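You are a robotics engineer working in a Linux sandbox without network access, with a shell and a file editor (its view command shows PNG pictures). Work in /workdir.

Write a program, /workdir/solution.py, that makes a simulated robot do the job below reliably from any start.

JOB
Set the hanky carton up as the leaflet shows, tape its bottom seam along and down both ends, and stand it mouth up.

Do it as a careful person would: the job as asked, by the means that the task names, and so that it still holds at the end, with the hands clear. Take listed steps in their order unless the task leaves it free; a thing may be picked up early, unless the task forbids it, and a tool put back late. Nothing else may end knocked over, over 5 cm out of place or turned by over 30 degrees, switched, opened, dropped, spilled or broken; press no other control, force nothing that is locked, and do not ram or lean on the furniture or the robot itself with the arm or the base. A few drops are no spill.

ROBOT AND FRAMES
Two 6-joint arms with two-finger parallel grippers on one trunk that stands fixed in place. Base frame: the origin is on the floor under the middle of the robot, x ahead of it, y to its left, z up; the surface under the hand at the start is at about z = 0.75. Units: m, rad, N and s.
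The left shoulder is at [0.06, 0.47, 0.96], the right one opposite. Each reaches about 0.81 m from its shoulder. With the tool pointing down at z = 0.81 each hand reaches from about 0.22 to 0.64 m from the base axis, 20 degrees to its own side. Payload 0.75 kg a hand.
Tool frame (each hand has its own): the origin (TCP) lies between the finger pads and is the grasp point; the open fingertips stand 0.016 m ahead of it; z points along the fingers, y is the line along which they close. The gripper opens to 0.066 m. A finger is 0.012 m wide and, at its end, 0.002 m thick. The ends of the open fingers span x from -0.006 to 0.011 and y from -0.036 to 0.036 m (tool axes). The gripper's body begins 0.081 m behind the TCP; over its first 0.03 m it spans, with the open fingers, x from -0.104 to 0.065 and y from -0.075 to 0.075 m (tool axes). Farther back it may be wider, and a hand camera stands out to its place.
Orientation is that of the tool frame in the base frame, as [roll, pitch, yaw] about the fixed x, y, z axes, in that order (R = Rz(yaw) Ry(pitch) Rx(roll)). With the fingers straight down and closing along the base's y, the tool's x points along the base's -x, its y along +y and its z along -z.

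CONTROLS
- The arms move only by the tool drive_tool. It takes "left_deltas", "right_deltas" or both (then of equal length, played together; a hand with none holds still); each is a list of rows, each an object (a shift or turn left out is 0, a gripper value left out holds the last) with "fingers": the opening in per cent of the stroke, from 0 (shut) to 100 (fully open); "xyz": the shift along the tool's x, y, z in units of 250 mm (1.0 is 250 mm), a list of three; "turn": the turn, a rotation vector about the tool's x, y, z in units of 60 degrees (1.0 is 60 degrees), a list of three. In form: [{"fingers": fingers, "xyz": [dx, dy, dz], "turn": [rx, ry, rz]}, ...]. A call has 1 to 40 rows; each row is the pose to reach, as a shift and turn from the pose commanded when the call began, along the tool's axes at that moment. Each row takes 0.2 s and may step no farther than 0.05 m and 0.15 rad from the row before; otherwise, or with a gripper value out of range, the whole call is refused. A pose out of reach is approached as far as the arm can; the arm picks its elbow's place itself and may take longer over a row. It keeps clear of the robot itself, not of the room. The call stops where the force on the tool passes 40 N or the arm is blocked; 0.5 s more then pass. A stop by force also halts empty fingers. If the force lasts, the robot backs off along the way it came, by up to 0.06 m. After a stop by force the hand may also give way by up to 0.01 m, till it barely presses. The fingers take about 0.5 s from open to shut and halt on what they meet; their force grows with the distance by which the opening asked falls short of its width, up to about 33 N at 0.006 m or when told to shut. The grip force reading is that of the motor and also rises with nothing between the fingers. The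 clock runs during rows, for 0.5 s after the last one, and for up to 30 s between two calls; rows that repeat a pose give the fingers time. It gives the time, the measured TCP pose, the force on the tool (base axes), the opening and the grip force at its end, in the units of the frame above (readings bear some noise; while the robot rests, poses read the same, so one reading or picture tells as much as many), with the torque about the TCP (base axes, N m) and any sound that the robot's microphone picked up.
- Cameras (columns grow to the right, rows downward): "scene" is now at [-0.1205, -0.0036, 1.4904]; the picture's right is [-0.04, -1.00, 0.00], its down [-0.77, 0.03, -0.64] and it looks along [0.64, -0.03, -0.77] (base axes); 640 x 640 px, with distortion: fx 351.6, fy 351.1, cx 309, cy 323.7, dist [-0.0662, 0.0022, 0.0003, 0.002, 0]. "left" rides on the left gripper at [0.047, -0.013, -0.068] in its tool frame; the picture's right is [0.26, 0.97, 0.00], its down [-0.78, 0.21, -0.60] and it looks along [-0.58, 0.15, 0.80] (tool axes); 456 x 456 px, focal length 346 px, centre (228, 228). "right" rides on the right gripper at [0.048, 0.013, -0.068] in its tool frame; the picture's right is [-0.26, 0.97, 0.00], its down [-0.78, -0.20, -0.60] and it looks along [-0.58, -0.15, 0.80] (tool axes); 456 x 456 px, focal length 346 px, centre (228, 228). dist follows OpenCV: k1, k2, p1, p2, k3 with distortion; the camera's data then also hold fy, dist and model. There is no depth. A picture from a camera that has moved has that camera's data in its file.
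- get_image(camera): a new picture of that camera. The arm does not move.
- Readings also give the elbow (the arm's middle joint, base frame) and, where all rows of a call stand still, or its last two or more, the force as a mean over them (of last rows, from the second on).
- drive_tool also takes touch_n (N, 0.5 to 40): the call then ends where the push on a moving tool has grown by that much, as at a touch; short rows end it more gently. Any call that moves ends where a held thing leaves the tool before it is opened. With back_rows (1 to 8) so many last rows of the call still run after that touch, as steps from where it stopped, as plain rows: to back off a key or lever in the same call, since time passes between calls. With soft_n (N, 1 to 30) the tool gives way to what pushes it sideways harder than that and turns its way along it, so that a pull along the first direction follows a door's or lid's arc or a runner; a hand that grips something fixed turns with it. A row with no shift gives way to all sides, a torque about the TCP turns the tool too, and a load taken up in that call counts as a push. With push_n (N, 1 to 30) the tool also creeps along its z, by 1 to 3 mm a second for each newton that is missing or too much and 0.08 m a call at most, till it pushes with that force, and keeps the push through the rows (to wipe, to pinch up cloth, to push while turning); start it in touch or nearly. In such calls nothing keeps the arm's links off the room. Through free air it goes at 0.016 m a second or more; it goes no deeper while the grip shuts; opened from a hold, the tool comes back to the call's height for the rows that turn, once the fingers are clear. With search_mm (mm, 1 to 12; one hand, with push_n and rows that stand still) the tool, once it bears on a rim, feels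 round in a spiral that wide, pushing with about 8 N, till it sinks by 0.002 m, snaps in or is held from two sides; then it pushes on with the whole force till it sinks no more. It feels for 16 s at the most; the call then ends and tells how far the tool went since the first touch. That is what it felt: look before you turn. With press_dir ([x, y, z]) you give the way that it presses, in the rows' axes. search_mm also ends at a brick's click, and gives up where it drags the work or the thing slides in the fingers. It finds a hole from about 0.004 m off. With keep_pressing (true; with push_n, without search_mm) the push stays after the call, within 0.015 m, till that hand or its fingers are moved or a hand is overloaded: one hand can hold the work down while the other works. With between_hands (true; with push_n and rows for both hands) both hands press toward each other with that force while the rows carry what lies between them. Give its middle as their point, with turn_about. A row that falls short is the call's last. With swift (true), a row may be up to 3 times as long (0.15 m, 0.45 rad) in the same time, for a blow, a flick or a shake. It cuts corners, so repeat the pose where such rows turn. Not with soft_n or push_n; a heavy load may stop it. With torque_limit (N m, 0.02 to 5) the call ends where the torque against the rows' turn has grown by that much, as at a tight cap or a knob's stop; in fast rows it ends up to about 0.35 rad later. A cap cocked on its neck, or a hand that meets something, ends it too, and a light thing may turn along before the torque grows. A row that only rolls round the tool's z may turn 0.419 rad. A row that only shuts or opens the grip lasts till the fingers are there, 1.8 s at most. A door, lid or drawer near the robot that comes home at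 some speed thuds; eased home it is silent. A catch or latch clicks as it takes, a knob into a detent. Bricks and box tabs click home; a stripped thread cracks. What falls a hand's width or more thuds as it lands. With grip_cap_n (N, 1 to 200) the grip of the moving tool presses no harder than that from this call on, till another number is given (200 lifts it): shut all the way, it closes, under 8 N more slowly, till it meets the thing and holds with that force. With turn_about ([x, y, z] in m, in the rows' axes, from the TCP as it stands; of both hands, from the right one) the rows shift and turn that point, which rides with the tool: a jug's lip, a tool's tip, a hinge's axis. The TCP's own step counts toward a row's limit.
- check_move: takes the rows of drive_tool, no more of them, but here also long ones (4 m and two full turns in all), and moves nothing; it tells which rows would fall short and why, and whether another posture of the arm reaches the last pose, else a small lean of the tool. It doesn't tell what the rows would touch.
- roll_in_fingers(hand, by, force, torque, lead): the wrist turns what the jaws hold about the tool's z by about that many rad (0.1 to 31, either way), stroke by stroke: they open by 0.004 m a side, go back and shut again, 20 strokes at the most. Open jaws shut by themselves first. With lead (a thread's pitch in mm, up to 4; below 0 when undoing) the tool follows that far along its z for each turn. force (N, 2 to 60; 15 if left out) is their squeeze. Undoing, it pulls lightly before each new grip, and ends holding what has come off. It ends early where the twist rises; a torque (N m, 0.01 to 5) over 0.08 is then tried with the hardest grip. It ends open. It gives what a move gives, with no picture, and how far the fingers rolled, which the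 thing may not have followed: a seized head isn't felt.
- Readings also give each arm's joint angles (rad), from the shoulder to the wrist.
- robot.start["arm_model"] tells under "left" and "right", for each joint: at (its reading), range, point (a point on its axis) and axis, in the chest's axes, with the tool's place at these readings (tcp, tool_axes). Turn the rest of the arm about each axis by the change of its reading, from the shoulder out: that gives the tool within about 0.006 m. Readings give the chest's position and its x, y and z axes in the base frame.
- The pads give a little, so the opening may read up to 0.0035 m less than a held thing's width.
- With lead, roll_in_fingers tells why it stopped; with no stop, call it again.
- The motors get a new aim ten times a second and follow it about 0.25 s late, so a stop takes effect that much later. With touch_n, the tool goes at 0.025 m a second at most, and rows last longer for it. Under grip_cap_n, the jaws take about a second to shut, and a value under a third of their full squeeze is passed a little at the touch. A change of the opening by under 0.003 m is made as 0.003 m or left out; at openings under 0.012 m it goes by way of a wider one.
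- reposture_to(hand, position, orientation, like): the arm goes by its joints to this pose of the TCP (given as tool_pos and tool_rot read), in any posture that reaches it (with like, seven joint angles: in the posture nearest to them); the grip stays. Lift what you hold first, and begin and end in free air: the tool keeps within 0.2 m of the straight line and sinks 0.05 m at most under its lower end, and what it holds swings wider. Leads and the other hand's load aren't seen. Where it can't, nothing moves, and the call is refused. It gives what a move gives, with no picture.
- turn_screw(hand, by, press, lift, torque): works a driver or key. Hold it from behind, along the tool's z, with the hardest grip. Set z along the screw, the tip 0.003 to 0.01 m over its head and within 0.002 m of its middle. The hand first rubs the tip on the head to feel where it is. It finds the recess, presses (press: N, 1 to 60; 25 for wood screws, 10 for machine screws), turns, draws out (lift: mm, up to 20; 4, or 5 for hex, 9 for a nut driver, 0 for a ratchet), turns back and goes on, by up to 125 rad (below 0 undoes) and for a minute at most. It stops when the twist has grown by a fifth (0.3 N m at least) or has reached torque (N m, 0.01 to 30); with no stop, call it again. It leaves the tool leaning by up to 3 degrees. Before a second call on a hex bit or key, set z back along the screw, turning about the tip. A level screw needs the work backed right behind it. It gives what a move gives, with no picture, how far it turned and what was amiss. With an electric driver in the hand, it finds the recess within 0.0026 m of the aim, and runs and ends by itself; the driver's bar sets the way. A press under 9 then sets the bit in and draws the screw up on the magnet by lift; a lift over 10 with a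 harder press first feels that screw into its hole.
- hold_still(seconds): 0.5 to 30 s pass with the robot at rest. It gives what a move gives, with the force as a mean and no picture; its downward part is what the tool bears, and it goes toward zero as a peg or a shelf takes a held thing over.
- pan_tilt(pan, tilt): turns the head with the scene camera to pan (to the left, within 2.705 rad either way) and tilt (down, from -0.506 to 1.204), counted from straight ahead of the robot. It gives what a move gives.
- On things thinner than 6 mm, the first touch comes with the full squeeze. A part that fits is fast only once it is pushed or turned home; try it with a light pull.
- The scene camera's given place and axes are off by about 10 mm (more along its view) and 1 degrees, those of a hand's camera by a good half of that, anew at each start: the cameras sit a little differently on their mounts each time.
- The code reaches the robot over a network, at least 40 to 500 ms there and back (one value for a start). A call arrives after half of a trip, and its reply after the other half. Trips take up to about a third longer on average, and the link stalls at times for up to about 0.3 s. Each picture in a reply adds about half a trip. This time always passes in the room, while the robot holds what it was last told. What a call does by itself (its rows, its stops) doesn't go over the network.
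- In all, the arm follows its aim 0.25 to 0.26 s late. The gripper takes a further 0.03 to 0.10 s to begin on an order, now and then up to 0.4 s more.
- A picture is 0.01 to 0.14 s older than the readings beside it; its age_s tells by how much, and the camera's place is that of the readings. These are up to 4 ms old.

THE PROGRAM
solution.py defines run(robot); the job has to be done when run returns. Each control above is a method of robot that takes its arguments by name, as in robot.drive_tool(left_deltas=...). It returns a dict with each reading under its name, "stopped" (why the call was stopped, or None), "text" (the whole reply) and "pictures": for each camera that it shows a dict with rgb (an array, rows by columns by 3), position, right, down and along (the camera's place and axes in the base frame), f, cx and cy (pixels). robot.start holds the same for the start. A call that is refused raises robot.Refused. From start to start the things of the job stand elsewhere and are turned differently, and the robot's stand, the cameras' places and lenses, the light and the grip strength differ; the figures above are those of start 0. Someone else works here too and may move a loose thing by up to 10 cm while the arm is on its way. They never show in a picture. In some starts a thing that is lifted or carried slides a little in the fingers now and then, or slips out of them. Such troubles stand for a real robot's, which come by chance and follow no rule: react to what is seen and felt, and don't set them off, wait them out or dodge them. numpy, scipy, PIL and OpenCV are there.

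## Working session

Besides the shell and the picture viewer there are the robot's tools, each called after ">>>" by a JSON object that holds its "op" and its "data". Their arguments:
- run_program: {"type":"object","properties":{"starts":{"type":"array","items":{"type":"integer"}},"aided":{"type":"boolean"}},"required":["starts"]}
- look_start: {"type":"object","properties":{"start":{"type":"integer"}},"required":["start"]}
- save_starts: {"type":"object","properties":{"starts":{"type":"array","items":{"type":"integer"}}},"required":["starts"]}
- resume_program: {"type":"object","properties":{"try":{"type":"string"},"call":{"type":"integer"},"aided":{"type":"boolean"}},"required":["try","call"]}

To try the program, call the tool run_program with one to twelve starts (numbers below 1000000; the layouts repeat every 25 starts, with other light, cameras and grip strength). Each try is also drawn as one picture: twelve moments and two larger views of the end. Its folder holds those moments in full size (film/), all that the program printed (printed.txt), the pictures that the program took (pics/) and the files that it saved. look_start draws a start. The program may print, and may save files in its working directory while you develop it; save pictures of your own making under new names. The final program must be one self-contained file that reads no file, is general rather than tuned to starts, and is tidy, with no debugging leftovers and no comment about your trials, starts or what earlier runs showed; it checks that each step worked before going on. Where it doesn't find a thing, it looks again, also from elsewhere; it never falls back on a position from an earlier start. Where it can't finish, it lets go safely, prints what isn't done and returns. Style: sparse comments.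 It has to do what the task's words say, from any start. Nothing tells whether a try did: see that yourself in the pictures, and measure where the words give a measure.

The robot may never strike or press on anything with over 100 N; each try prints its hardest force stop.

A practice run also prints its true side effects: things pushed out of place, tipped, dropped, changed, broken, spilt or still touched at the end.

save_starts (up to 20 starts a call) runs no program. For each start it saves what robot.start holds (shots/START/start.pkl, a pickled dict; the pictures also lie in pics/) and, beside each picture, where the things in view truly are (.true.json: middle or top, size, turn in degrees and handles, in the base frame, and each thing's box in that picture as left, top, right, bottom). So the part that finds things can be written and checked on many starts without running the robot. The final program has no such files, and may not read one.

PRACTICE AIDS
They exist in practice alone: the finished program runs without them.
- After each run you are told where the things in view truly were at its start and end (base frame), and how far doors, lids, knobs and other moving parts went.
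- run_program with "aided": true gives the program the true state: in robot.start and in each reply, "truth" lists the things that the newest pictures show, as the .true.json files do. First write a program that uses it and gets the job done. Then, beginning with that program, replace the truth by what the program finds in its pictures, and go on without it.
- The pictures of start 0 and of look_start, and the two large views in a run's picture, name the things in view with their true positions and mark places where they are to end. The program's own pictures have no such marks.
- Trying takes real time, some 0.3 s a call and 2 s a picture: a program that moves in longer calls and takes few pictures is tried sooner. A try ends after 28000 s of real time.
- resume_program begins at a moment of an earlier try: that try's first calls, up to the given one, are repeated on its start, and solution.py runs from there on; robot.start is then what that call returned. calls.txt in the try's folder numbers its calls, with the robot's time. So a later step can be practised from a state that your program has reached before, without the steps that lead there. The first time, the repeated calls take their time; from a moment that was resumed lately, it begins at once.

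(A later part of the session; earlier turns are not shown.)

```bash
cd /workdir && ls && wc -l f/*.py && cat f/00_head.py
```

```text
L
S
__pycache__
ba.pkl
ba.py
build.py
chk.py
chk2.py
chk3.py
chk4.py
design.py
dry.py
ds.py
f
f_old1
fitk.py
fitm.py
fk2.py
gp.py
ko.py
lib.py
lst.py
m
mk.sh
mock.py
mont.py
ov.py
pics
runs
shots
show.py
solution.py
src
start0
t.py
tl.py
tp.py
v
vis.py
  224 f/00_head.py
  220 f/10_rig.py
  120 f/50_open.py
  129 f/55_fold.py
  154 f/60_tape.py
   45 f/70_flip.py
  115 f/80_job.py
  124 f/dev.py
 1131 total
import itertools
import re

import cv2
import numpy as np
from scipy.sparse import coo_matrix
from scipy.sparse.csgraph import connected_components
from scipy.spatial.transform import Rotation

X, Y, Z = np.eye(3)
HANDS = ('left', 'right')
SIDE = {'left': -1, 'right': 1}
TABLE = 0.75
OPEN = 0.066
TIP = 0.016
LONG, SHORT, HIGH, FLAP = 0.21, 0.14, 0.11, 0.07
LID = TABLE + FLAP + HIGH + 0.003
FLAT_TOP = TABLE + 0.0115
SHOULDER = {'left': np.array([0.06, 0.47, 0.96]), 'right': np.array([0.06, -0.47, 0.96])}
LIMITS = np.array([[-3.05, 3.05], [-1.81, 1.22], [0.2, 3.1], [-3.05, 3.05], [-1.83, 2.19], [-3.05, 3.05]])
CHAIN = ((2, (0, 0, 0)), (1, (0.06, 0, 0.3)), (1, (0, 0, 0.2)), (2, (0, 0, 0.1)), (1, (0, 0, 0.105)), (2, (0, 0, 0.095)))
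STIFFNESS = np.array([80, 110, 110, 52, 100, 11])
FRICTION, SAG = np.radians([[0.1, 0.75, 0.4, 0.22, 0.25, 0.25], [0, -0.37, -0.12, 0, 0, 0]])
rad = np.radians
norm = np.linalg.norm


class Trouble(Exception):
    pass


# ---------------------------------------------------------------- geometry

def unit(v):
    return np.asarray(v, float) / norm(v)


def rot(v):
    return cv2.Rodrigues(np.array(v, float))[0]


def rvec(R):
    return Rotation.from_matrix(R).as_rotvec()


def wrap(a):
    return (a + np.pi) % (2 * np.pi) - np.pi


def heading(a):
    return np.array([np.cos(a), np.sin(a), 0])


def azimuth(v):
    return np.arctan2(v[1], v[0])


def frame(z, x):
    z = unit(z)
    x = unit(x - z * (z @ x))
    return np.array([x, np.cross(z, x), z]).T


def tool(tip, R, point=(0, 0, TIP)):
    return tip - R @ point, R


def stands(old, new, n):
    """Steps from one stand to another; a stand is a middle and a level axis."""
    turn = wrap(azimuth(new[1]) - azimuth(old[1]))
    return [(old[0] + t * (new[0] - old[0]), rot(Z * turn * t) @ old[1]) for t in np.linspace(0, 1, n + 1)[1:]]


def fk(hand, q):
    p, R, points, axes = SHOULDER[hand], np.eye(3), [], []
    for (axis, link), angle in zip(CHAIN, q):
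        a = Z * SIDE[hand] if axis == 2 else Y
        points.append(p)
        axes.append(R @ a)
        R = R @ rot(a * angle)
        p = p + R @ link
    return p, R, np.c_[np.cross(axes, p - np.array(points)), axes].T


def postures(hand, p, R):
    """Both wrist solutions for a tool pose, and the reach that is left."""
    s, upper, crook = SIDE[hand], np.hypot(0.06, 0.3), np.arctan2(0.06, 0.3)
    w = p - 0.2 * R[:, 2] - SHOULDER[hand]
    bend = np.arccos(np.clip((w @ w - upper ** 2 - 0.09) / (0.6 * upper), -1, 1))
    waist = azimuth(w)
    lift = np.arctan2(np.hypot(w[0], w[1]), w[2]) - np.arctan2(0.3 * np.sin(bend), upper + 0.3 * np.cos(bend)) - crook
    M = (rot(Z * waist) @ rot(Y * (lift + bend + crook))).T @ R
    a, b, c = s * np.arctan2(M[1, 2], M[0, 2]), np.arccos(np.clip(M[2, 2], -1, 1)), s * np.arctan2(M[2, 1], -M[2, 0])
    arm = [s * waist, lift, bend + crook]
    return np.array([arm + [a, b, c], arm + [wrap(a + np.pi), -b, wrap(c + np.pi)]]), upper + 0.3 - norm(w)


def ik(hand, p, R, near):
    return min(postures(hand, p, R)[0], key=lambda q: np.abs(wrap(q - near))[3:] @ [3, 1, 1])


def allowed(q, margin=0.08):
    return np.all(q > LIMITS[:, 0] + margin) and np.all(q < LIMITS[:, 1] - margin)


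def between(a, b, step=0.04, turn=0.12, n=None):
    shift, spin = b[0] - a[0], rvec(b[1] @ a[1].T)
    n = n or int(max(1, np.ceil(norm(shift) / step), np.ceil(norm(spin) / turn)))
    return [(a[0] + shift * k / n, rot(spin * k / n) @ a[1]) for k in range(1, n + 1)]


# ---------------------------------------------------------------- cameras

class View:
    """A picture with its camera; R's columns are right, down and along."""

    def __init__(self, data, name, q=None):
        self.name, self.q, self.rgb = name, q, np.asarray(data['rgb'], np.uint8)
        self.K = np.array([[data['f'], 0, data['cx'] - 0.5], [0, data.get('fy', data['f']), data['cy'] - 0.5], [0, 0, 1]])
        self.dist = np.array(data.get('dist', np.zeros(5)), float)
        self.p = self.told_p = np.array(data['position'], float)
        self.R = self.told_R = Rotation.from_matrix(np.array([data[k] for k in ('right', 'down', 'along')]).T).as_matrix()

    def correct(self, error):
        p, R = self.told_p, self.told_R
        if self.q is not None:
            p0, R0, _ = fk(self.name, self.q)
            p1, R1, _ = fk(self.name, self.q + error[6:])
            p, R = p1 + R1 @ R0.T @ (p - p0), R1 @ R0.T @ R
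        self.p, self.R = p + R @ error[:3], R @ rot(error[3:6])
        return self

    def local_rays(self, uv):
        xy = cv2.undistortPoints(np.array(uv, float).reshape(-1, 1, 2), self.K, self.dist)[:, 0]
        rays = np.c_[xy, np.ones(len(xy))]
        return rays / norm(rays, axis=1, keepdims=True)

    def project(self, points):
        d = (np.asarray(points) - self.p) @ self.R
        depth = np.maximum(d[..., 2], 0.4 * norm(d, axis=-1))
        x, y = d[..., 0] / depth, d[..., 1] / depth
        k1, k2, p1, p2, k3 = self.dist
        r = x * x + y * y
        s = 1 + r * (k1 + r * (k2 + r * k3))
        x, y = x * s + 2 * p1 * x * y + p2 * (r + 2 * x * x), y * s + p1 * (r + 2 * y * y) + 2 * p2 * x * y
        uv = np.stack([self.K[0, 0] * x + self.K[0, 2], self.K[1, 1] * y + self.K[1, 2]], -1)
        return np.where((depth == d[..., 2])[..., None], uv, -1e4)


def finger_mask(views):
    """True where a hand's own open fingers don't hide the room."""
    bright = np.percentile([v.rgb.max(2) for v in views], 75, axis=0)
    return cv2.erode((bright > 0.62 * np.median(bright)).astype(np.uint8), np.ones((15, 15)))


def features(view, mask):
    grey = cv2.GaussianBlur(cv2.cvtColor(view.rgb, cv2.COLOR_RGB2GRAY), (0, 0), 0.6)
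    grey = np.clip(grey * (200 / np.percentile(grey, 95)), 0, 255).astype(np.uint8)
    points, codes = cv2.SIFT_create(1500, contrastThreshold=0.015).detectAndCompute(grey, mask)
    if len(points) < 2:
        return np.zeros((0, 3)), None
    return view.local_rays(np.array([k.pt for k in points]) - 0.25), np.sqrt(codes / codes.sum(1, keepdims=True))


def tracks(views):
    """Spots seen in several views: for each sighting its view, its spot and its ray."""
    masks = {h: finger_mask([v for v in views if v.name == h]) for h in HANDS}
    found = [features(v, masks.get(v.name)) for v in views]
    first = np.cumsum([0] + [len(rays) for rays, _ in found])
    links = [np.zeros((2, 0), int)]
    for i, j in itertools.combinations([k for k, f in enumerate(found) if len(f[0]) > 20], 2):
        likeness = found[i][1] @ found[j][1].T
        second, best = np.sqrt(np.maximum(2 - 2 * np.partition(likeness, -2, axis=1)[:, -2:], 0)).T
        a = np.flatnonzero(best < 0.75 * second)
        b = likeness.argmax(1)[a]
        if len(a) >= 12:
            u, w = found[i][0][a], found[j][0][b]
            _, good = cv2.findEssentialMat(u[:, :2] / u[:, 2:], w[:, :2] / w[:, 2:], np.eye(3), cv2.RANSAC, 0.999, 0.003)
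            if good is not None and np.count_nonzero(good) >= 10:
                links.append(np.array([a + first[i], b + first[j]])[:, good.ravel() > 0])
    links = np.hstack(links)
    spot = connected_components(coo_matrix((np.ones(links.shape[1]), links), (first[-1],) * 2), directed=False)[1]
    view = np.repeat(np.arange(len(views)), np.diff(first))
    _, which, count = np.unique(spot * len(views) + view, return_inverse=True, return_counts=True)
    keep = count[which] == 1
    keep &= np.bincount(spot, keep)[spot] >= 3
    return view[keep], np.unique(spot[keep], return_inverse=True)[1], np.vstack([f[0] for f in found])[keep]


def fit_errors(views):
    """Joint offsets and camera mount errors that make all views of the room agree."""
    view, spot, local = tracks(views)
    gather = coo_matrix((np.ones(len(spot)), (spot, np.arange(len(spot))))).tocsr()
    mount = [0.005] * 3 + [0.008] * 3
    spread = np.r_[np.tile(mount + [0.025, 0.005, 0.005, 0.06, 0.035, 0.04], 2), [0.01] * 3 + [0.02] * 3]
    split = lambda x: {'left': x[:12], 'right': x[12:24], 'scene': x[24:]}

    def misses(x, weight):
        for v in views:
            v.correct(split(x)[v.name])
        eyes = np.array([v.p for v in views])[view]
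        rays = np.einsum('nij,nj->ni', np.array([v.R for v in views])[view], local)
        M = (np.eye(3) - rays[:, :, None] * rays[:, None]) * weight[:, None, None]
        A = (gather @ M.reshape(-1, 9)).reshape(-1, 3, 3) + 1e-9 * np.eye(3)
        d = np.linalg.solve(A, (gather @ np.einsum('nij,nj->ni', M, eyes))[..., None])[spot, :, 0] - eyes
        far = np.maximum((d * rays).sum(1), 0.01)
        return 350 * np.cross(rays, d) / far[:, None], far, eyes[:, 2] + d[:, 2] - FLAT_TOP

    x, weight = np.zeros(30), np.ones(len(spot))
    for scale in np.maximum(25 * 0.72 ** np.arange(18), 0.6):
        for _ in range(2):
            e, far, height = misses(x, weight)
            trust = (far > 0.08) / (1 + (e ** 2).sum(1) / scale ** 2) + 1e-6
            weight = trust / np.maximum(far, 0.08) ** 2
        flat = np.abs(height) < 0.007
        flat = flat * trust / (1 + ((height - np.median(np.r_[0, height[flat]])) / 0.0015) ** 2)
        flat /= flat.sum() + 30
        e, *J = [np.r_[m.ravel(), flat @ z] for m, _, z in (misses(x + d, weight) for d in 1e-6 * np.eye(31, 30, -1))]
        J = (J - e).T / 1e-6
        weighted = J.T * np.r_[np.repeat(trust, 3) / (2 * scale) ** 2, (scale < 3) / 0.0003 ** 2]
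        H = weighted @ J + np.diag(spread ** -2)
        x = x - np.linalg.solve(H, weighted @ e + x / spread ** 2)
    agree = np.bincount(view, norm(misses(x, weight)[0], axis=1) < 1, len(views))
    return split(x), agree, split(np.sqrt(np.diag(np.linalg.inv(H))))
```

```bash
cd /workdir && cat f/10_rig.py
```

```text
# ---------------------------------------------------------------- the robot

SURVEY = {'left': [[0.4, 0.3, 1.4, 0.6, 1.4, 0.3], [0.8, -0.1, 2.2, 1.0, 0.5, 0.1], [0.8, -0.4, 2.3, -0.9, 0.4, 0.6],
                   [0.9, 0.1, 1.4, -1.0, 1.6, -0.2], [1.2, -0.1, 2.0, -1.1, 1.2, -0.9], [1.0, 0.0, 1.6, -0.9, 0.9, -1.9],
                   [0.5, -0.8, 2.3, -0.5, 0.4, -2.4], [0.2, 0.0, 1.4, 0.9, 1.7, -0.4]],
          'right': [[1.1, -0.4, 2.2, -0.4, 0.6, 1.4], [0.9, -0.05, 2.1, -0.3, 0.6, 1.0], [1.0, 0.0, 1.8, -1.1, 0.9, -1.9],
                    [0.2, -0.9, 2.4, 0.0, 0.4, -1.6], [0.3, 0.4, 1.3, 0.6, 1.6, -0.6], [0.7, -0.1, 2.3, 2.1, 0.7, -0.8],
                    [0.5, 0.4, 2.0, 2.3, 1.4, -0.4], [0.1, 0.2, 2.5, 2.1, 1.2, 0.4]]}
PARKED = np.array([0.15, -0.05, 1.45, 0.3, 1.5, 0.0])
DECK = np.array([0.18, 0.83])
HULL = np.array([corner for part in (((0,), (-0.036, 0.036), (TIP,)), ((-0.037, 0.022), (-0.076, 0.076), (-0.08, -0.105)),
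                                     ((-0.115,), (-0.022, 0.022), (-0.095, -0.145)), ((0.062,), (-0.026, 0.026), (-0.07, -0.09)),
                                     ((-0.03, 0.03), (-0.03, 0.03), (-0.2,))) for corner in itertools.product(*part)])
EMPTY = (0, np.zeros(3), TIP * Z)


def displaced(hand, pose, q, offsets):
    p0, R0, _ = fk(hand, q)
    p1, R1, _ = fk(hand, q + offsets)
    return pose[0] + p1 - p0, R1 @ R0.T @ pose[1]


def joint_step(hand, q, shift, spin):
    J = fk(hand, q)[2] * np.c_[[1, 1, 1, 0.2, 0.2, 0.2]]
    return J.T @ np.linalg.solve(J @ J.T + 3e-4 * np.eye(6), np.r_[shift, 0.2 * spin])


def camera_at(hand, eye, target):
    """The tool pose that puts a hand's camera at eye, looking at target, with the fingers above it."""
    s = SIDE[hand]
    lens = frame([-0.58, -0.15 * s, 0.8], X)
    R = frame(np.subtract(target, eye), -Z + 0.3 * unit(SHOULDER[hand] - eye)) @ lens.T
    return eye - R @ [0.047, 0.013 * s, -0.068], R


def off_trunk(p, R):
    """The room between a hand and the deck that the arms stand on."""
    return (((p + HULL @ R.T)[:, [0, 2]] - DECK).max(1)).min()


def reachable(poses, margin=0.012):
    return all(left > margin and any(map(allowed, qs)) and off_trunk(*poses[h]) > 0.004
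               for h, (qs, left) in ((h, postures(h, *pose)) for h, pose in poses.items()))


def thinned(hand, path):
    """Tool poses along a fine joint path, one for each row."""
    poses, out, last = [fk(hand, q)[:2] for q in path], [], 0
    for k in range(1, len(path) - 1):
        a, b = poses[last], poses[k + 1]
        if norm(b[0] - a[0]) > 0.04 or norm(rvec(b[1] @ a[1].T)) > 0.13 or np.abs(path[k + 1] - path[last]).max() > 0.18:
            out.append(poses[k])
            last = k
    return out + poses[-1:]


class Rig:
    """Both arms, moved and read in true base coordinates."""

    def __init__(self, robot):
        self.robot, self.reply = robot, robot.start
        self.error = {'left': np.zeros(12), 'right': np.zeros(12), 'scene': np.zeros(6)}
        self.sent = {h: self.told(h) for h in HANDS}
        self.aim, self.trim, self.push, self.drag = {}, {}, {}, {}
        self.load = {h: EMPTY for h in HANDS}
        self.heard = []
        self.relax(*HANDS)

    def told(self, hand):
        return np.array(self.reply[hand + '_tool_pos']), Rotation.from_euler('xyz', self.reply[hand + '_tool_rot']).as_matrix()

    def told_joints(self, hand):
        return np.delete(self.reply[hand + '_joint angles'], 2)

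    def joints(self, hand):
        return self.told_joints(hand) + self.error[hand][6:]

    def pose(self, hand):
        return displaced(hand, self.told(hand), self.told_joints(hand), self.error[hand][6:])

    def force(self, hand):
        return np.array(self.reply[hand + '_force'])

    def width(self, hand):
        return self.reply[hand + '_width']

    def look(self, camera):
        data = self.robot.get_image(camera=camera)['pictures'][camera]
        return View(data, camera, self.told_joints(camera) if camera in HANDS else None).correct(self.error[camera])

    def wait(self, seconds):
        self.reply = self.robot.hold_still(seconds=seconds)

    def drive(self, paths, grip=None, push=None, **options):
        """Plays a list of poses for each hand while its push changes to the given force."""
        n, told = max(map(len, paths.values())), {}
        for h, path in paths.items():
            forces = np.linspace(self.push[h], (push or {}).get(h, np.zeros(3)), n + 1)[1:]
            last, told[h], self.push[h] = ik(h, *self.aim[h], self.joints(h)), [self.sent[h]], forces[-1]
            for pose, force in zip(path + path[-1:] * (n - len(path)), forces):
                q = ik(h, *pose, last)
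                self.drag[h] = np.clip(self.drag[h] + wrap(q - last) / 0.006, -1, 1)
                self.trim[h] = self.trim[h] * np.exp(-norm(fk(h, last)[0] - pose[0]) / 0.05)
                weight, middle, nose = self.load[h]
                wrench = np.r_[force + weight * Z, np.cross(pose[1] @ nose, force) + np.cross(pose[1] @ middle, weight * Z)]
                lead = self.trim[h] + SAG + FRICTION * self.drag[h] + wrench @ fk(h, q)[2] / STIFFNESS
                told[h].append(displaced(h, pose, q, lead - self.error[h][6:]))
                last = q
        rows = {h: [] for h in paths}
        for k in range(n):
            parts = max(len(between(*told[h][k:k + 2], 0.048, 0.145)) for h in paths)
            for h in paths:
                rows[h] += between(*told[h][k:k + 2], n=parts)
        for k in range(0, len(next(iter(rows.values()))), 40):
            self.send({h: r[k:k + 40] for h, r in rows.items()}, grip, options)
        self.aim.update({h: path[-1] for h, path in paths.items()})

    def send(self, rows, grip, options):
        deltas = {}
        for h, poses in rows.items():
            p0, R0 = self.sent[h]
            width = grip.get(h) if isinstance(grip, dict) else grip
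            fingers = {} if width is None else {'fingers': float(np.clip(100 * width / OPEN, 0, 100))}
            deltas[h + '_deltas'] = [{'xyz': ((p - p0) @ R0 / 0.25).tolist(), 'turn': (rvec(R0.T @ R) / rad(60)).tolist(), **fingers}
                                     for p, R in poses]
        self.reply = self.robot.drive_tool(**deltas, **options)
        text = self.reply['text']
        self.heard += re.findall(r'\w+', ' '.join(re.findall('heard: (.*)', text)))
        self.sent.update({h: poses[-1] for h, poses in rows.items()})
        if self.reply['stopped'] or 'out of reach' in text:
            self.sent.update({h: self.told(h) for h in rows})
            self.relax(*rows)
            raise Trouble(self.reply['stopped'] or 'a pose is out of reach')

    def move(self, ways, grip=None, step=0.04, passes=0, **options):
        """Straight moves through the given poses, the hands in step; the soft joints' lag is trimmed out, except along a push."""
        ways = {h: [self.aim[h]] + (w if isinstance(w, list) else [w]) for h, w in ways.items()}
        paths = {h: [] for h in ways}
        for k in range(max(map(len, ways.values())) - 1):
            legs = {h: (w[min(k, len(w) - 1)], w[min(k + 1, len(w) - 1)]) for h, w in ways.items()}
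            n = max(len(between(*leg, step)) for leg in legs.values())
            for h, leg in legs.items():
                paths[h] += between(*leg, n=n)
        for _ in range(passes + 1):
            self.drive(paths, grip, **options)
            worst = 0
            for h in ways:
                (p, R), force = self.pose(h), self.push[h]
                lag = self.aim[h][0] - p
                lag -= force * (lag @ force) / (force @ force + 1e-6)
                change = joint_step(h, self.joints(h), lag, rvec(self.aim[h][1] @ R.T))
                self.drag[h] = np.clip(self.drag[h] + change / 0.01, -1, 1)
                self.trim[h], worst = np.clip(self.trim[h] + 0.7 * change, -0.05, 0.05), max(worst, norm(lag))
            if worst < 0.002:
                break
            paths = {h: [self.aim[h]] for h in ways}

    def by(self, hand, shift):
        return self.aim[hand][0] + shift, self.aim[hand][1]

    def relax(self, *hands):
        for h in hands:
            self.aim[h], self.push[h] = self.pose(h), np.zeros(3)
            self.trim[h], self.drag[h] = np.zeros((2, 6))

    def grip(self, hand, width, **options):
        self.reply = self.robot.drive_tool(**{hand + '_deltas': [{'fingers': 100 * width / OPEN}]}, **options)
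        return self.width(hand)

    def posture(self, hand, pose, bend=None):
        """The joints for a pose that are nearest to the present ones; bend picks the wrist's side."""
        now = self.joints(hand)
        return min(postures(hand, *pose)[0], key=lambda q: np.abs(q - now)[3:] @ [2.5, 1, 0.7] + 20 * (not allowed(q))
                   + 10 * (bend is not None and bend * q[4] < 0))

    def swing(self, goals, grip=None, via=None):
        """Free moves to postures or poses: the wrist goes by its joints, the tool along a line through the via points."""
        paths, ends = {}, {}
        for h, goal in goals.items():
            start = ik(h, *self.aim[h], self.joints(h))
            ends[h] = self.posture(h, goal) if isinstance(goal, tuple) else np.array(goal, float)
            line = np.array([self.aim[h][0], *(via or {}).get(h, []), fk(h, ends[h])[0]])
            gone = np.r_[0, np.cumsum(norm(np.diff(line, axis=0), axis=1) + 1e-6)]
            q, fine = start, [start]
            for t in np.linspace(0, 1, 161)[1:-1]:
                q = np.r_[q[:3], (start + t * (ends[h] - start))[3:]]
                for _ in range(2):
                    p, _, J = fk(h, q)
                    J = J[:3, :3]
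                    q[:3] += J.T @ np.linalg.solve(J @ J.T + 1e-4 * np.eye(3), [np.interp(t * gone[-1], gone, c) for c in line.T] - p)
                fine.append(q)
            paths[h], self.trim[h] = thinned(h, fine + [ends[h]]), np.zeros(6)
        self.drive(paths, grip)
        for h, q in ends.items():
            if np.abs(self.joints(h) - q).max() > 0.6 or norm(self.pose(h)[0] - paths[h][-1][0]) > 0.04:
                self.reposture(h, q)

    def reposture(self, hand, q):
        told = q - self.error[hand][6:]
        p, R, _ = fk(hand, told)
        self.reply = self.robot.reposture_to(hand=hand, position=p.tolist(), like=np.insert(told, 2, 0).tolist(),
                                             orientation=Rotation.from_matrix(R).as_euler('xyz').tolist())
        self.sent[hand], self.aim[hand], self.trim[hand] = (p, R), fk(hand, q)[:2], np.zeros(6)

    def park(self, *hands):
        self.swing({h: PARKED for h in hands}, via={h: [np.r_[self.aim[h][0][:2], max(1.06, self.aim[h][0][2])]] for h in hands})

    def calibrate(self):
        self.reply = self.robot.pan_tilt(pan=-0.1, tilt=0.9)
        views = []
        for left, right in zip(*SURVEY.values()):
            self.swing({'left': left, 'right': right}, OPEN)
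            views += [self.look(h) for h in HANDS]
        self.park(*HANDS)
        views.append(self.look('scene'))
        self.error, agree, doubt = fit_errors(views)
        self.relax(*HANDS)
        return views
```

```bash
cd /workdir && cat f/50_open.py f/55_fold.py
```

```text
# ---------------------------------------------------------------- the flat carton

FINGER_EDGE = (-0.0045, 0, 0.012)


def fence(point, outward, tilt):
    """Both open fingertips side by side against an edge that faces outward."""
    return tool(point, frame(-Z - outward * np.tan(rad(tilt)), outward), FINGER_EDGE)


def at_edges(centre, axis, span, heights, tilts=(14, 14)):
    return {h: fence(centre + SIDE[h] * axis * span / 2 + Z * z, SIDE[h] * axis, t) for h, z, t in zip(HANDS, heights, tilts)}


def squeeze(rig, poses, force, **options):
    """Moves both hands while they press toward each other; gives the distance between them."""
    line = unit(np.subtract(*[p + R @ FINGER_EDGE for p, R in poses.values()]))
    rig.move(poses, push={h: SIDE[h] * force * line for h in HANDS}, **options)
    return norm(np.subtract(*[p + R @ FINGER_EDGE for p, R in map(rig.pose, HANDS)]))


def catch_edges(rig, centre, axis, span):
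    """Feels for the table, then closes in just above it, as upright as the reach allows; gives the heights and tilts."""
    tilts = [next((t for t in (4, 9) if reachable({h: at_edges(centre, axis, span, (0, 0), (t, t))[h]}, 0.008)), 14) for h in HANDS]

    def poses(gap, heights):
        return at_edges(centre, axis, span + 2 * gap, heights, tilts)

    rig.move(poses(0.022, (0.02, 0.02)), passes=1)
    rig.move(poses(0.022, (0.003, 0.003)), step=0.004, push={h: -3 * Z for h in HANDS})
    floor = np.array([(p + R @ FINGER_EDGE)[2] - TABLE for p, R in map(rig.pose, HANDS)])
    if floor.max() > 0.011:
        raise Trouble('a finger came down on the carton')
    for gap, up in ((0.026, 0.014), (0.018, 0.006), (0.011, 0.003), (0.005, 0.0015)):
        rig.move(poses(gap, floor + up), step=0.005)
    squeeze(rig, poses(-0.001, floor + 0.001), 1, step=0.004)
    if squeeze(rig, poses(-0.001, floor + 0.001), 4) < span - 0.014:
        raise Trouble("the fingers missed the carton's edges")
    return floor, tilts


def turn_flat(rig, old, new, span):
    floor, tilts = catch_edges(rig, *old, span)
    for stand in [old] + stands(old, new, int(2 + abs(wrap(azimuth(new[1]) - azimuth(old[1]))) / 0.25)):
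        squeeze(rig, at_edges(*stand, span, floor + 0.006), 5 if span > 0.3 else 3, step=0.012)
    squeeze(rig, at_edges(*new, span, floor + 0.005), 0)
    rig.move(at_edges(*new, span + 0.025, (0.018, 0.018)))
    rig.move(at_edges(*new, span + 0.025, (0.07, 0.07)))


def askew(axis):
    return wrap(azimuth(axis) + np.pi / 2)


def in_reach(point, axis, span):
    return all(reachable(at_edges(point, axis, span + 0.04, (z, z)), 0.008) for z in (0.005, 0.07))


def can_open(centre, u):
    return abs(askew(u)) < rad(42) and in_reach(centre, u, LONG + SHORT)


def plan_turn(centre, u, goal):
    """The hold on two opposite edges of the flat carton that turns it best toward lying crosswise: old stand, new stand, span."""
    plans = []
    for edge, span, shifts in ((u, LONG + SHORT, (0, 0.06)), (np.cross(Z, u), HIGH + 2 * FLAP, (0.02, 0.055, 0.1))):
        axis = edge * np.sign(-edge[1])
        for shift in shifts:
            offset = -shift * np.cross(Z, axis)
            if abs(askew(axis)) > rad(65) or not in_reach(centre + offset, axis, span):
                continue
            most = np.clip(askew(axis) - askew(u), -rad(55), rad(55)) - askew(axis)
            for turn in most * np.linspace(1, 0.1, 10):
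                R = rot(Z * turn)
                if in_reach(goal + R @ offset, R @ axis, span):
                    plans.append((abs(askew(R @ u)) + 2 * shift, (centre + offset, axis), (goal + R @ offset, R @ axis), span))
                    break
    return min(plans, key=lambda plan: plan[0])[1:] if plans else None


def rake_flat(rig, centre, u, goal):
    """One hand pushes the edge that faces away from the goal."""
    v = np.cross(Z, u)
    edges = [(centre + s * half * a, s * a) for a, half in ((u, (LONG + SHORT) / 2), (v, HIGH / 2 + FLAP)) for s in (1, -1)]
    for edge, outward in sorted(edges, key=lambda e: e[1] @ (goal - centre))[:2]:
        hand, way = HANDS[int(edge[1] < 0)], min(outward @ (centre - goal), 0.09)
        poses = [fence(edge + d * outward + z * Z, outward, -8) for d, z in ((0.016, 0.07), (0.016, 0.02), (0.014, 0.007), (-way, 0.005), (0.012 - way, 0.07))]
        if way > 0.02 and all(reachable({hand: pose}, 0.004) for pose in poses):
            rig.swing({hand: poses[0]}, OPEN, {hand: [poses[0][0] + 0.06 * Z - 0.06 * X]})
            rig.move({hand: poses[1]}, passes=1)
            rig.move({hand: poses[2:4]}, step=0.008)
            return rig.move({hand: poses[4]})
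    raise Trouble('the flat carton is out of reach')


def open_tube(rig, old, new):
    """Squeezes the two folds together until the tube is bent past square, so that it springs back to square."""
    centre, u = new
    span = LONG + SHORT

    def tube(angle, slope, tilts):
        across = np.sqrt(LONG ** 2 + SHORT ** 2 + 2 * LONG * SHORT * np.cos(rad(angle)))
        rise = np.arcsin(SHORT * np.sin(rad(angle)) / across) - rad(slope)
        left = 0.015 + LONG * np.sin(rad(slope))
        return at_edges(centre, u, across * np.cos(rise), (left, left + across * np.sin(rise)), tilts)

    squeeze(rig, at_edges(*old, span, *catch_edges(rig, *old, span)), 8)
    squeeze(rig, at_edges(*old, span, (0.025, 0.028), (10, 10)), 9, step=0.006)
    for stand in [old] + stands(old, new, int(1 + abs(wrap(azimuth(u) - azimuth(old[1]))) / 0.2 + norm(centre - old[0]) / 0.1)):
        across = squeeze(rig, at_edges(*stand, span, (0.07, 0.08), (14, 12)), 10, step=0.015)
    for tilts, force in (((18, 12), 13), ((22, 12), 16), ((27, 12), 17), ((30, 12), 19), ((30, 16), 21), ((30, 19), 21), ((30, 22), 21)):
        if across > span - 0.008:
            across = squeeze(rig, at_edges(*new, span, (0.075, 0.08), tilts), force)
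    for step in ((45, 17, (28, 16)), (60, 21, (28, 19)), (75, 26, (30, 21)), (95, 33, (36, 21)), (115, 39, (43, 21)), (134, 42, (50, 21))):
        squeeze(rig, tube(*step), 13, step=0.008)
    for angle, slope, tilts, force in ((122, 32, (50, 28), 7), (110, 20, (50, 36), 4), (98, 8, (48, 42), 2)):
        squeeze(rig, tube(angle, slope, tilts), force, step=0.01)
    rig.move({h: rig.by(h, SIDE[h] * 0.05 * u + 0.02 * Z) for h in HANDS}, step=0.015)


# ---------------------------------------------------------------- standing it up and folding

def on_flap(centre, u, back=0):
    v = np.cross(Z, u)
    R = frame(v * np.cos(rad(38)) - u * np.sin(rad(38)), u)
    return centre - (HIGH / 2 + FLAP - 0.022) * v + 0.03 * u + (SHORT / 2 + 0.0015) * Z - back * R[:, 2], R


def before_flap(rig, centre, u):
    pose = on_flap(centre, u, 0.06)
    rig.swing({'right': rig.posture('right', pose, -1)}, 0.05, {'right': [pose[0] + 0.06 * u - 0.02 * np.cross(Z, u) + 0.1 * Z]})


def stand_up(rig, centre, u, place, along):
    """Pinches the lying tube's upper bottom flap and stands the tube on its top flaps."""
    (p, R), v = on_flap(centre, u), np.cross(Z, u)
    reach = p - centre
    rig.move({'right': (p, R)}, step=0.02, passes=1)
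    rig.grip('right', 0)
    rig.move({'right': (p + 0.05 * Z, R)})
    turn = np.array([along, -Z, np.cross(Z, along)]).T @ np.array([u, v, Z])
    end = place + (HIGH / 2 + FLAP) * Z + turn @ reach
    R = rot(along * rad(-4)) @ turn @ R
    end = end + 0.004 * np.cross(Z, along)
    high = (end + 0.04 * Z, R)
    rig.swing({'right': rig.posture('right', high, 1)}, via={'right': [p + 0.13 * Z, (p + end) / 2 + 0.11 * Z]})
    rig.move({'right': (end + 0.015 * Z, R)})
    rig.move({'right': (end, R)}, step=0.008)


def on_short(hand, place, u, angle, r):
    """The point of a short flap that is bent by angle, r from its crease."""
    out = SIDE[hand] * u
    return place + out * (LONG / 2 + 0.003 - r * np.sin(rad(angle))) + Z * (FLAP + HIGH - 0.003 + r * np.cos(rad(angle)))


def fold_short(rig, hand, place, u):
    """Bends a short flap in, next to the wall that the other hand holds, so that the tube stays square."""
    out, v, other = SIDE[hand] * u, np.cross(Z, u), HANDS[hand == 'left']

    def pose(angle, lean, yaw, r, aside):
        R = frame(v * np.sin(rad(yaw)) - out * np.cos(rad(yaw)) - Z * np.tan(rad(lean)), -Z)
        return tool(on_short(hand, place, u, angle, r) + aside * v, R, (0.004, 0, TIP))

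    start = pose(-35, 30, 24, 0.062, 0.06)
    rig.swing({hand: start}, 0, {hand: [start[0] + 0.02 * out + 0.08 * Z]})
    rig.move({hand: pose(-12, 30, 24, 0.055, 0.06)}, passes=1)
    for angle, lean, yaw, r, aside, force in ((10, 30, 24, 0.055, 0.061, 3), (28, 32, 24, 0.054, 0.063, 4), (50, 36, 24, 0.052, 0.06, 4),
                                              (80, 44, 18, 0.048, 0.045, 3), (110, 50, 4, 0.042, 0.02, 0)):
        normal = -out * np.cos(rad(angle)) - Z * np.sin(rad(angle))
        rig.move({hand: pose(angle, lean, yaw, r, aside), other: rig.aim[other]}, step=0.01,
                 push={hand: force * normal, other: force * out * np.cos(rad(angle))})
    rig.move({hand: [pose(70, 50, 0, 0.05, 0.015), pose(20, 50, 0, 0.1, 0.015)]}, step=0.025)


def crease_shorts(rig, place, u):
    """Bends both short flaps far in and holds them there, so that they spring back no farther than level."""
    v = np.cross(Z, u)

    def poses(angle, r, lean=0):
        return {h: tool(on_short(h, place, u, angle, r) + 0.01 * v, frame(-Z - SIDE[h] * u * np.tan(rad(lean)), -v)) for h in HANDS}

    rig.swing(poses(10, 0.085, 25), 0)
    rig.move(poses(35, 0.058, 15), passes=1)
    for k in ((70, 0.05, 5), (105, 0.04), (130, 0.034)):
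        rig.move(poses(*k), step=0.012)
    for k, force in (((145, 0.03), 2), ((152, 0.029), 5)):
        rig.move(poses(*k), step=0.006, push={h: SIDE[h] * force * u for h in HANDS})
    rig.wait(2.5)
    rig.move(poses(125, 0.032), step=0.01)
    rig.move({h: [poses(70, 0.045)[h], poses(25, 0.09, 20)[h]] for h in HANDS}, step=0.02)


def hold_back(rig, hand, place, u):
    v = np.cross(Z, u)
    R = rot(u * rad(-4)) @ frame(-Z * np.cos(rad(38)) - SIDE[hand] * u * np.sin(rad(38)), SIDE[hand] * u)
    p = place + SIDE[hand] * 0.04 * u + (SHORT / 2 + 0.005) * v + (2 * FLAP + HIGH - 0.022) * Z
    rig.move({hand: (p + 0.05 * Z + SIDE[hand] * 0.02 * u, R)}, 0.05)
    rig.move({hand: (p, R)}, step=0.02, passes=1)
    rig.grip(hand, 0)


def let_go(rig, hand, u):
    rig.grip(hand, 0.03)
    rig.relax(hand)
    rig.move({hand: [rig.by(hand, 0.05 * Z + SIDE[hand] * 0.04 * u), rig.by(hand, 0.07 * Z + SIDE[hand] * 0.12 * u)]})


def carry(rig, hand, old, new):
    """Slides the pinched carton from one stand to another; a stand is its middle and its long axis."""
    p, R = rig.aim[hand]
    turn = rot(Z * wrap(np.arctan2(new[1][1], new[1][0]) - np.arctan2(old[1][1], old[1][0])))
    end = (new[0] + turn @ (p - old[0]), turn @ R)
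    rig.move({hand: [(p + 0.008 * Z, R), (end[0] + 0.008 * Z, end[1]), end]}, step=0.015, passes=1)


def fold_long(rig, place, u):
    """Pushes both long flaps down, each always square to its face and harder where it sticks."""
    v = np.cross(Z, u)
    ahead = {'left': unit(u - 0.4 * v), 'right': unit(v - u)}
    crease = {h: place - SIDE[h] * v * (SHORT / 2 + 0.011) + Z * (FLAP + HIGH + 0.002) for h in HANDS}

    def ray(h, angle):
        return Z * np.cos(rad(angle)) + SIDE[h] * v * np.sin(rad(angle))

    def pose(h, angle, r, lead=0, back=0):
        tip = crease[h] + r * ray(h, angle) + lead * ray(h, angle + 90) - back * ahead[h]
        return tool(tip, frame(ahead[h] * np.cos(rad(50)) - Z * np.sin(rad(50)), -Z))

    def bent(h):
        p, R = rig.pose(h)
        d = p + TIP * R[:, 2] - crease[h]
        return np.degrees(np.arctan2(SIDE[h] * v @ d, d[2]))

    rig.swing({h: pose(h, -18, 0.11, back=0.03) for h in HANDS}, 0.012)
    rig.move({h: pose(h, -25, 0.058) for h in HANDS}, passes=1)
    rig.move({h: pose(h, 0, 0.056) for h in HANDS}, step=0.01, push={h: 3 * ray(h, 90) for h in HANDS})
    angles, force = {h: bent(h) for h in HANDS}, {h: 4 for h in HANDS}
    while min(angles.values()) < 76 and max(force.values()) < 11:
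        rig.move({h: pose(h, min(a, 76) + 4, 0.055 - 0.00008 * a, 0.011) for h, a in angles.items()}, step=0.008,
                 push={h: force[h] * ray(h, a + 90) for h, a in angles.items()})
        for h in HANDS:
            force[h] += 2 * (angles[h] < 76 and bent(h) < angles[h] + 5)
            angles[h] = bent(h)
    rig.move({h: [pose(h, a - 45, 0.05), pose(h, a - 70, 0.09, back=0.04)] for h, a in angles.items()}, step=0.02)
    if min(angles.values()) < 76:
        raise Trouble('the long flaps jam on the short ones')
```

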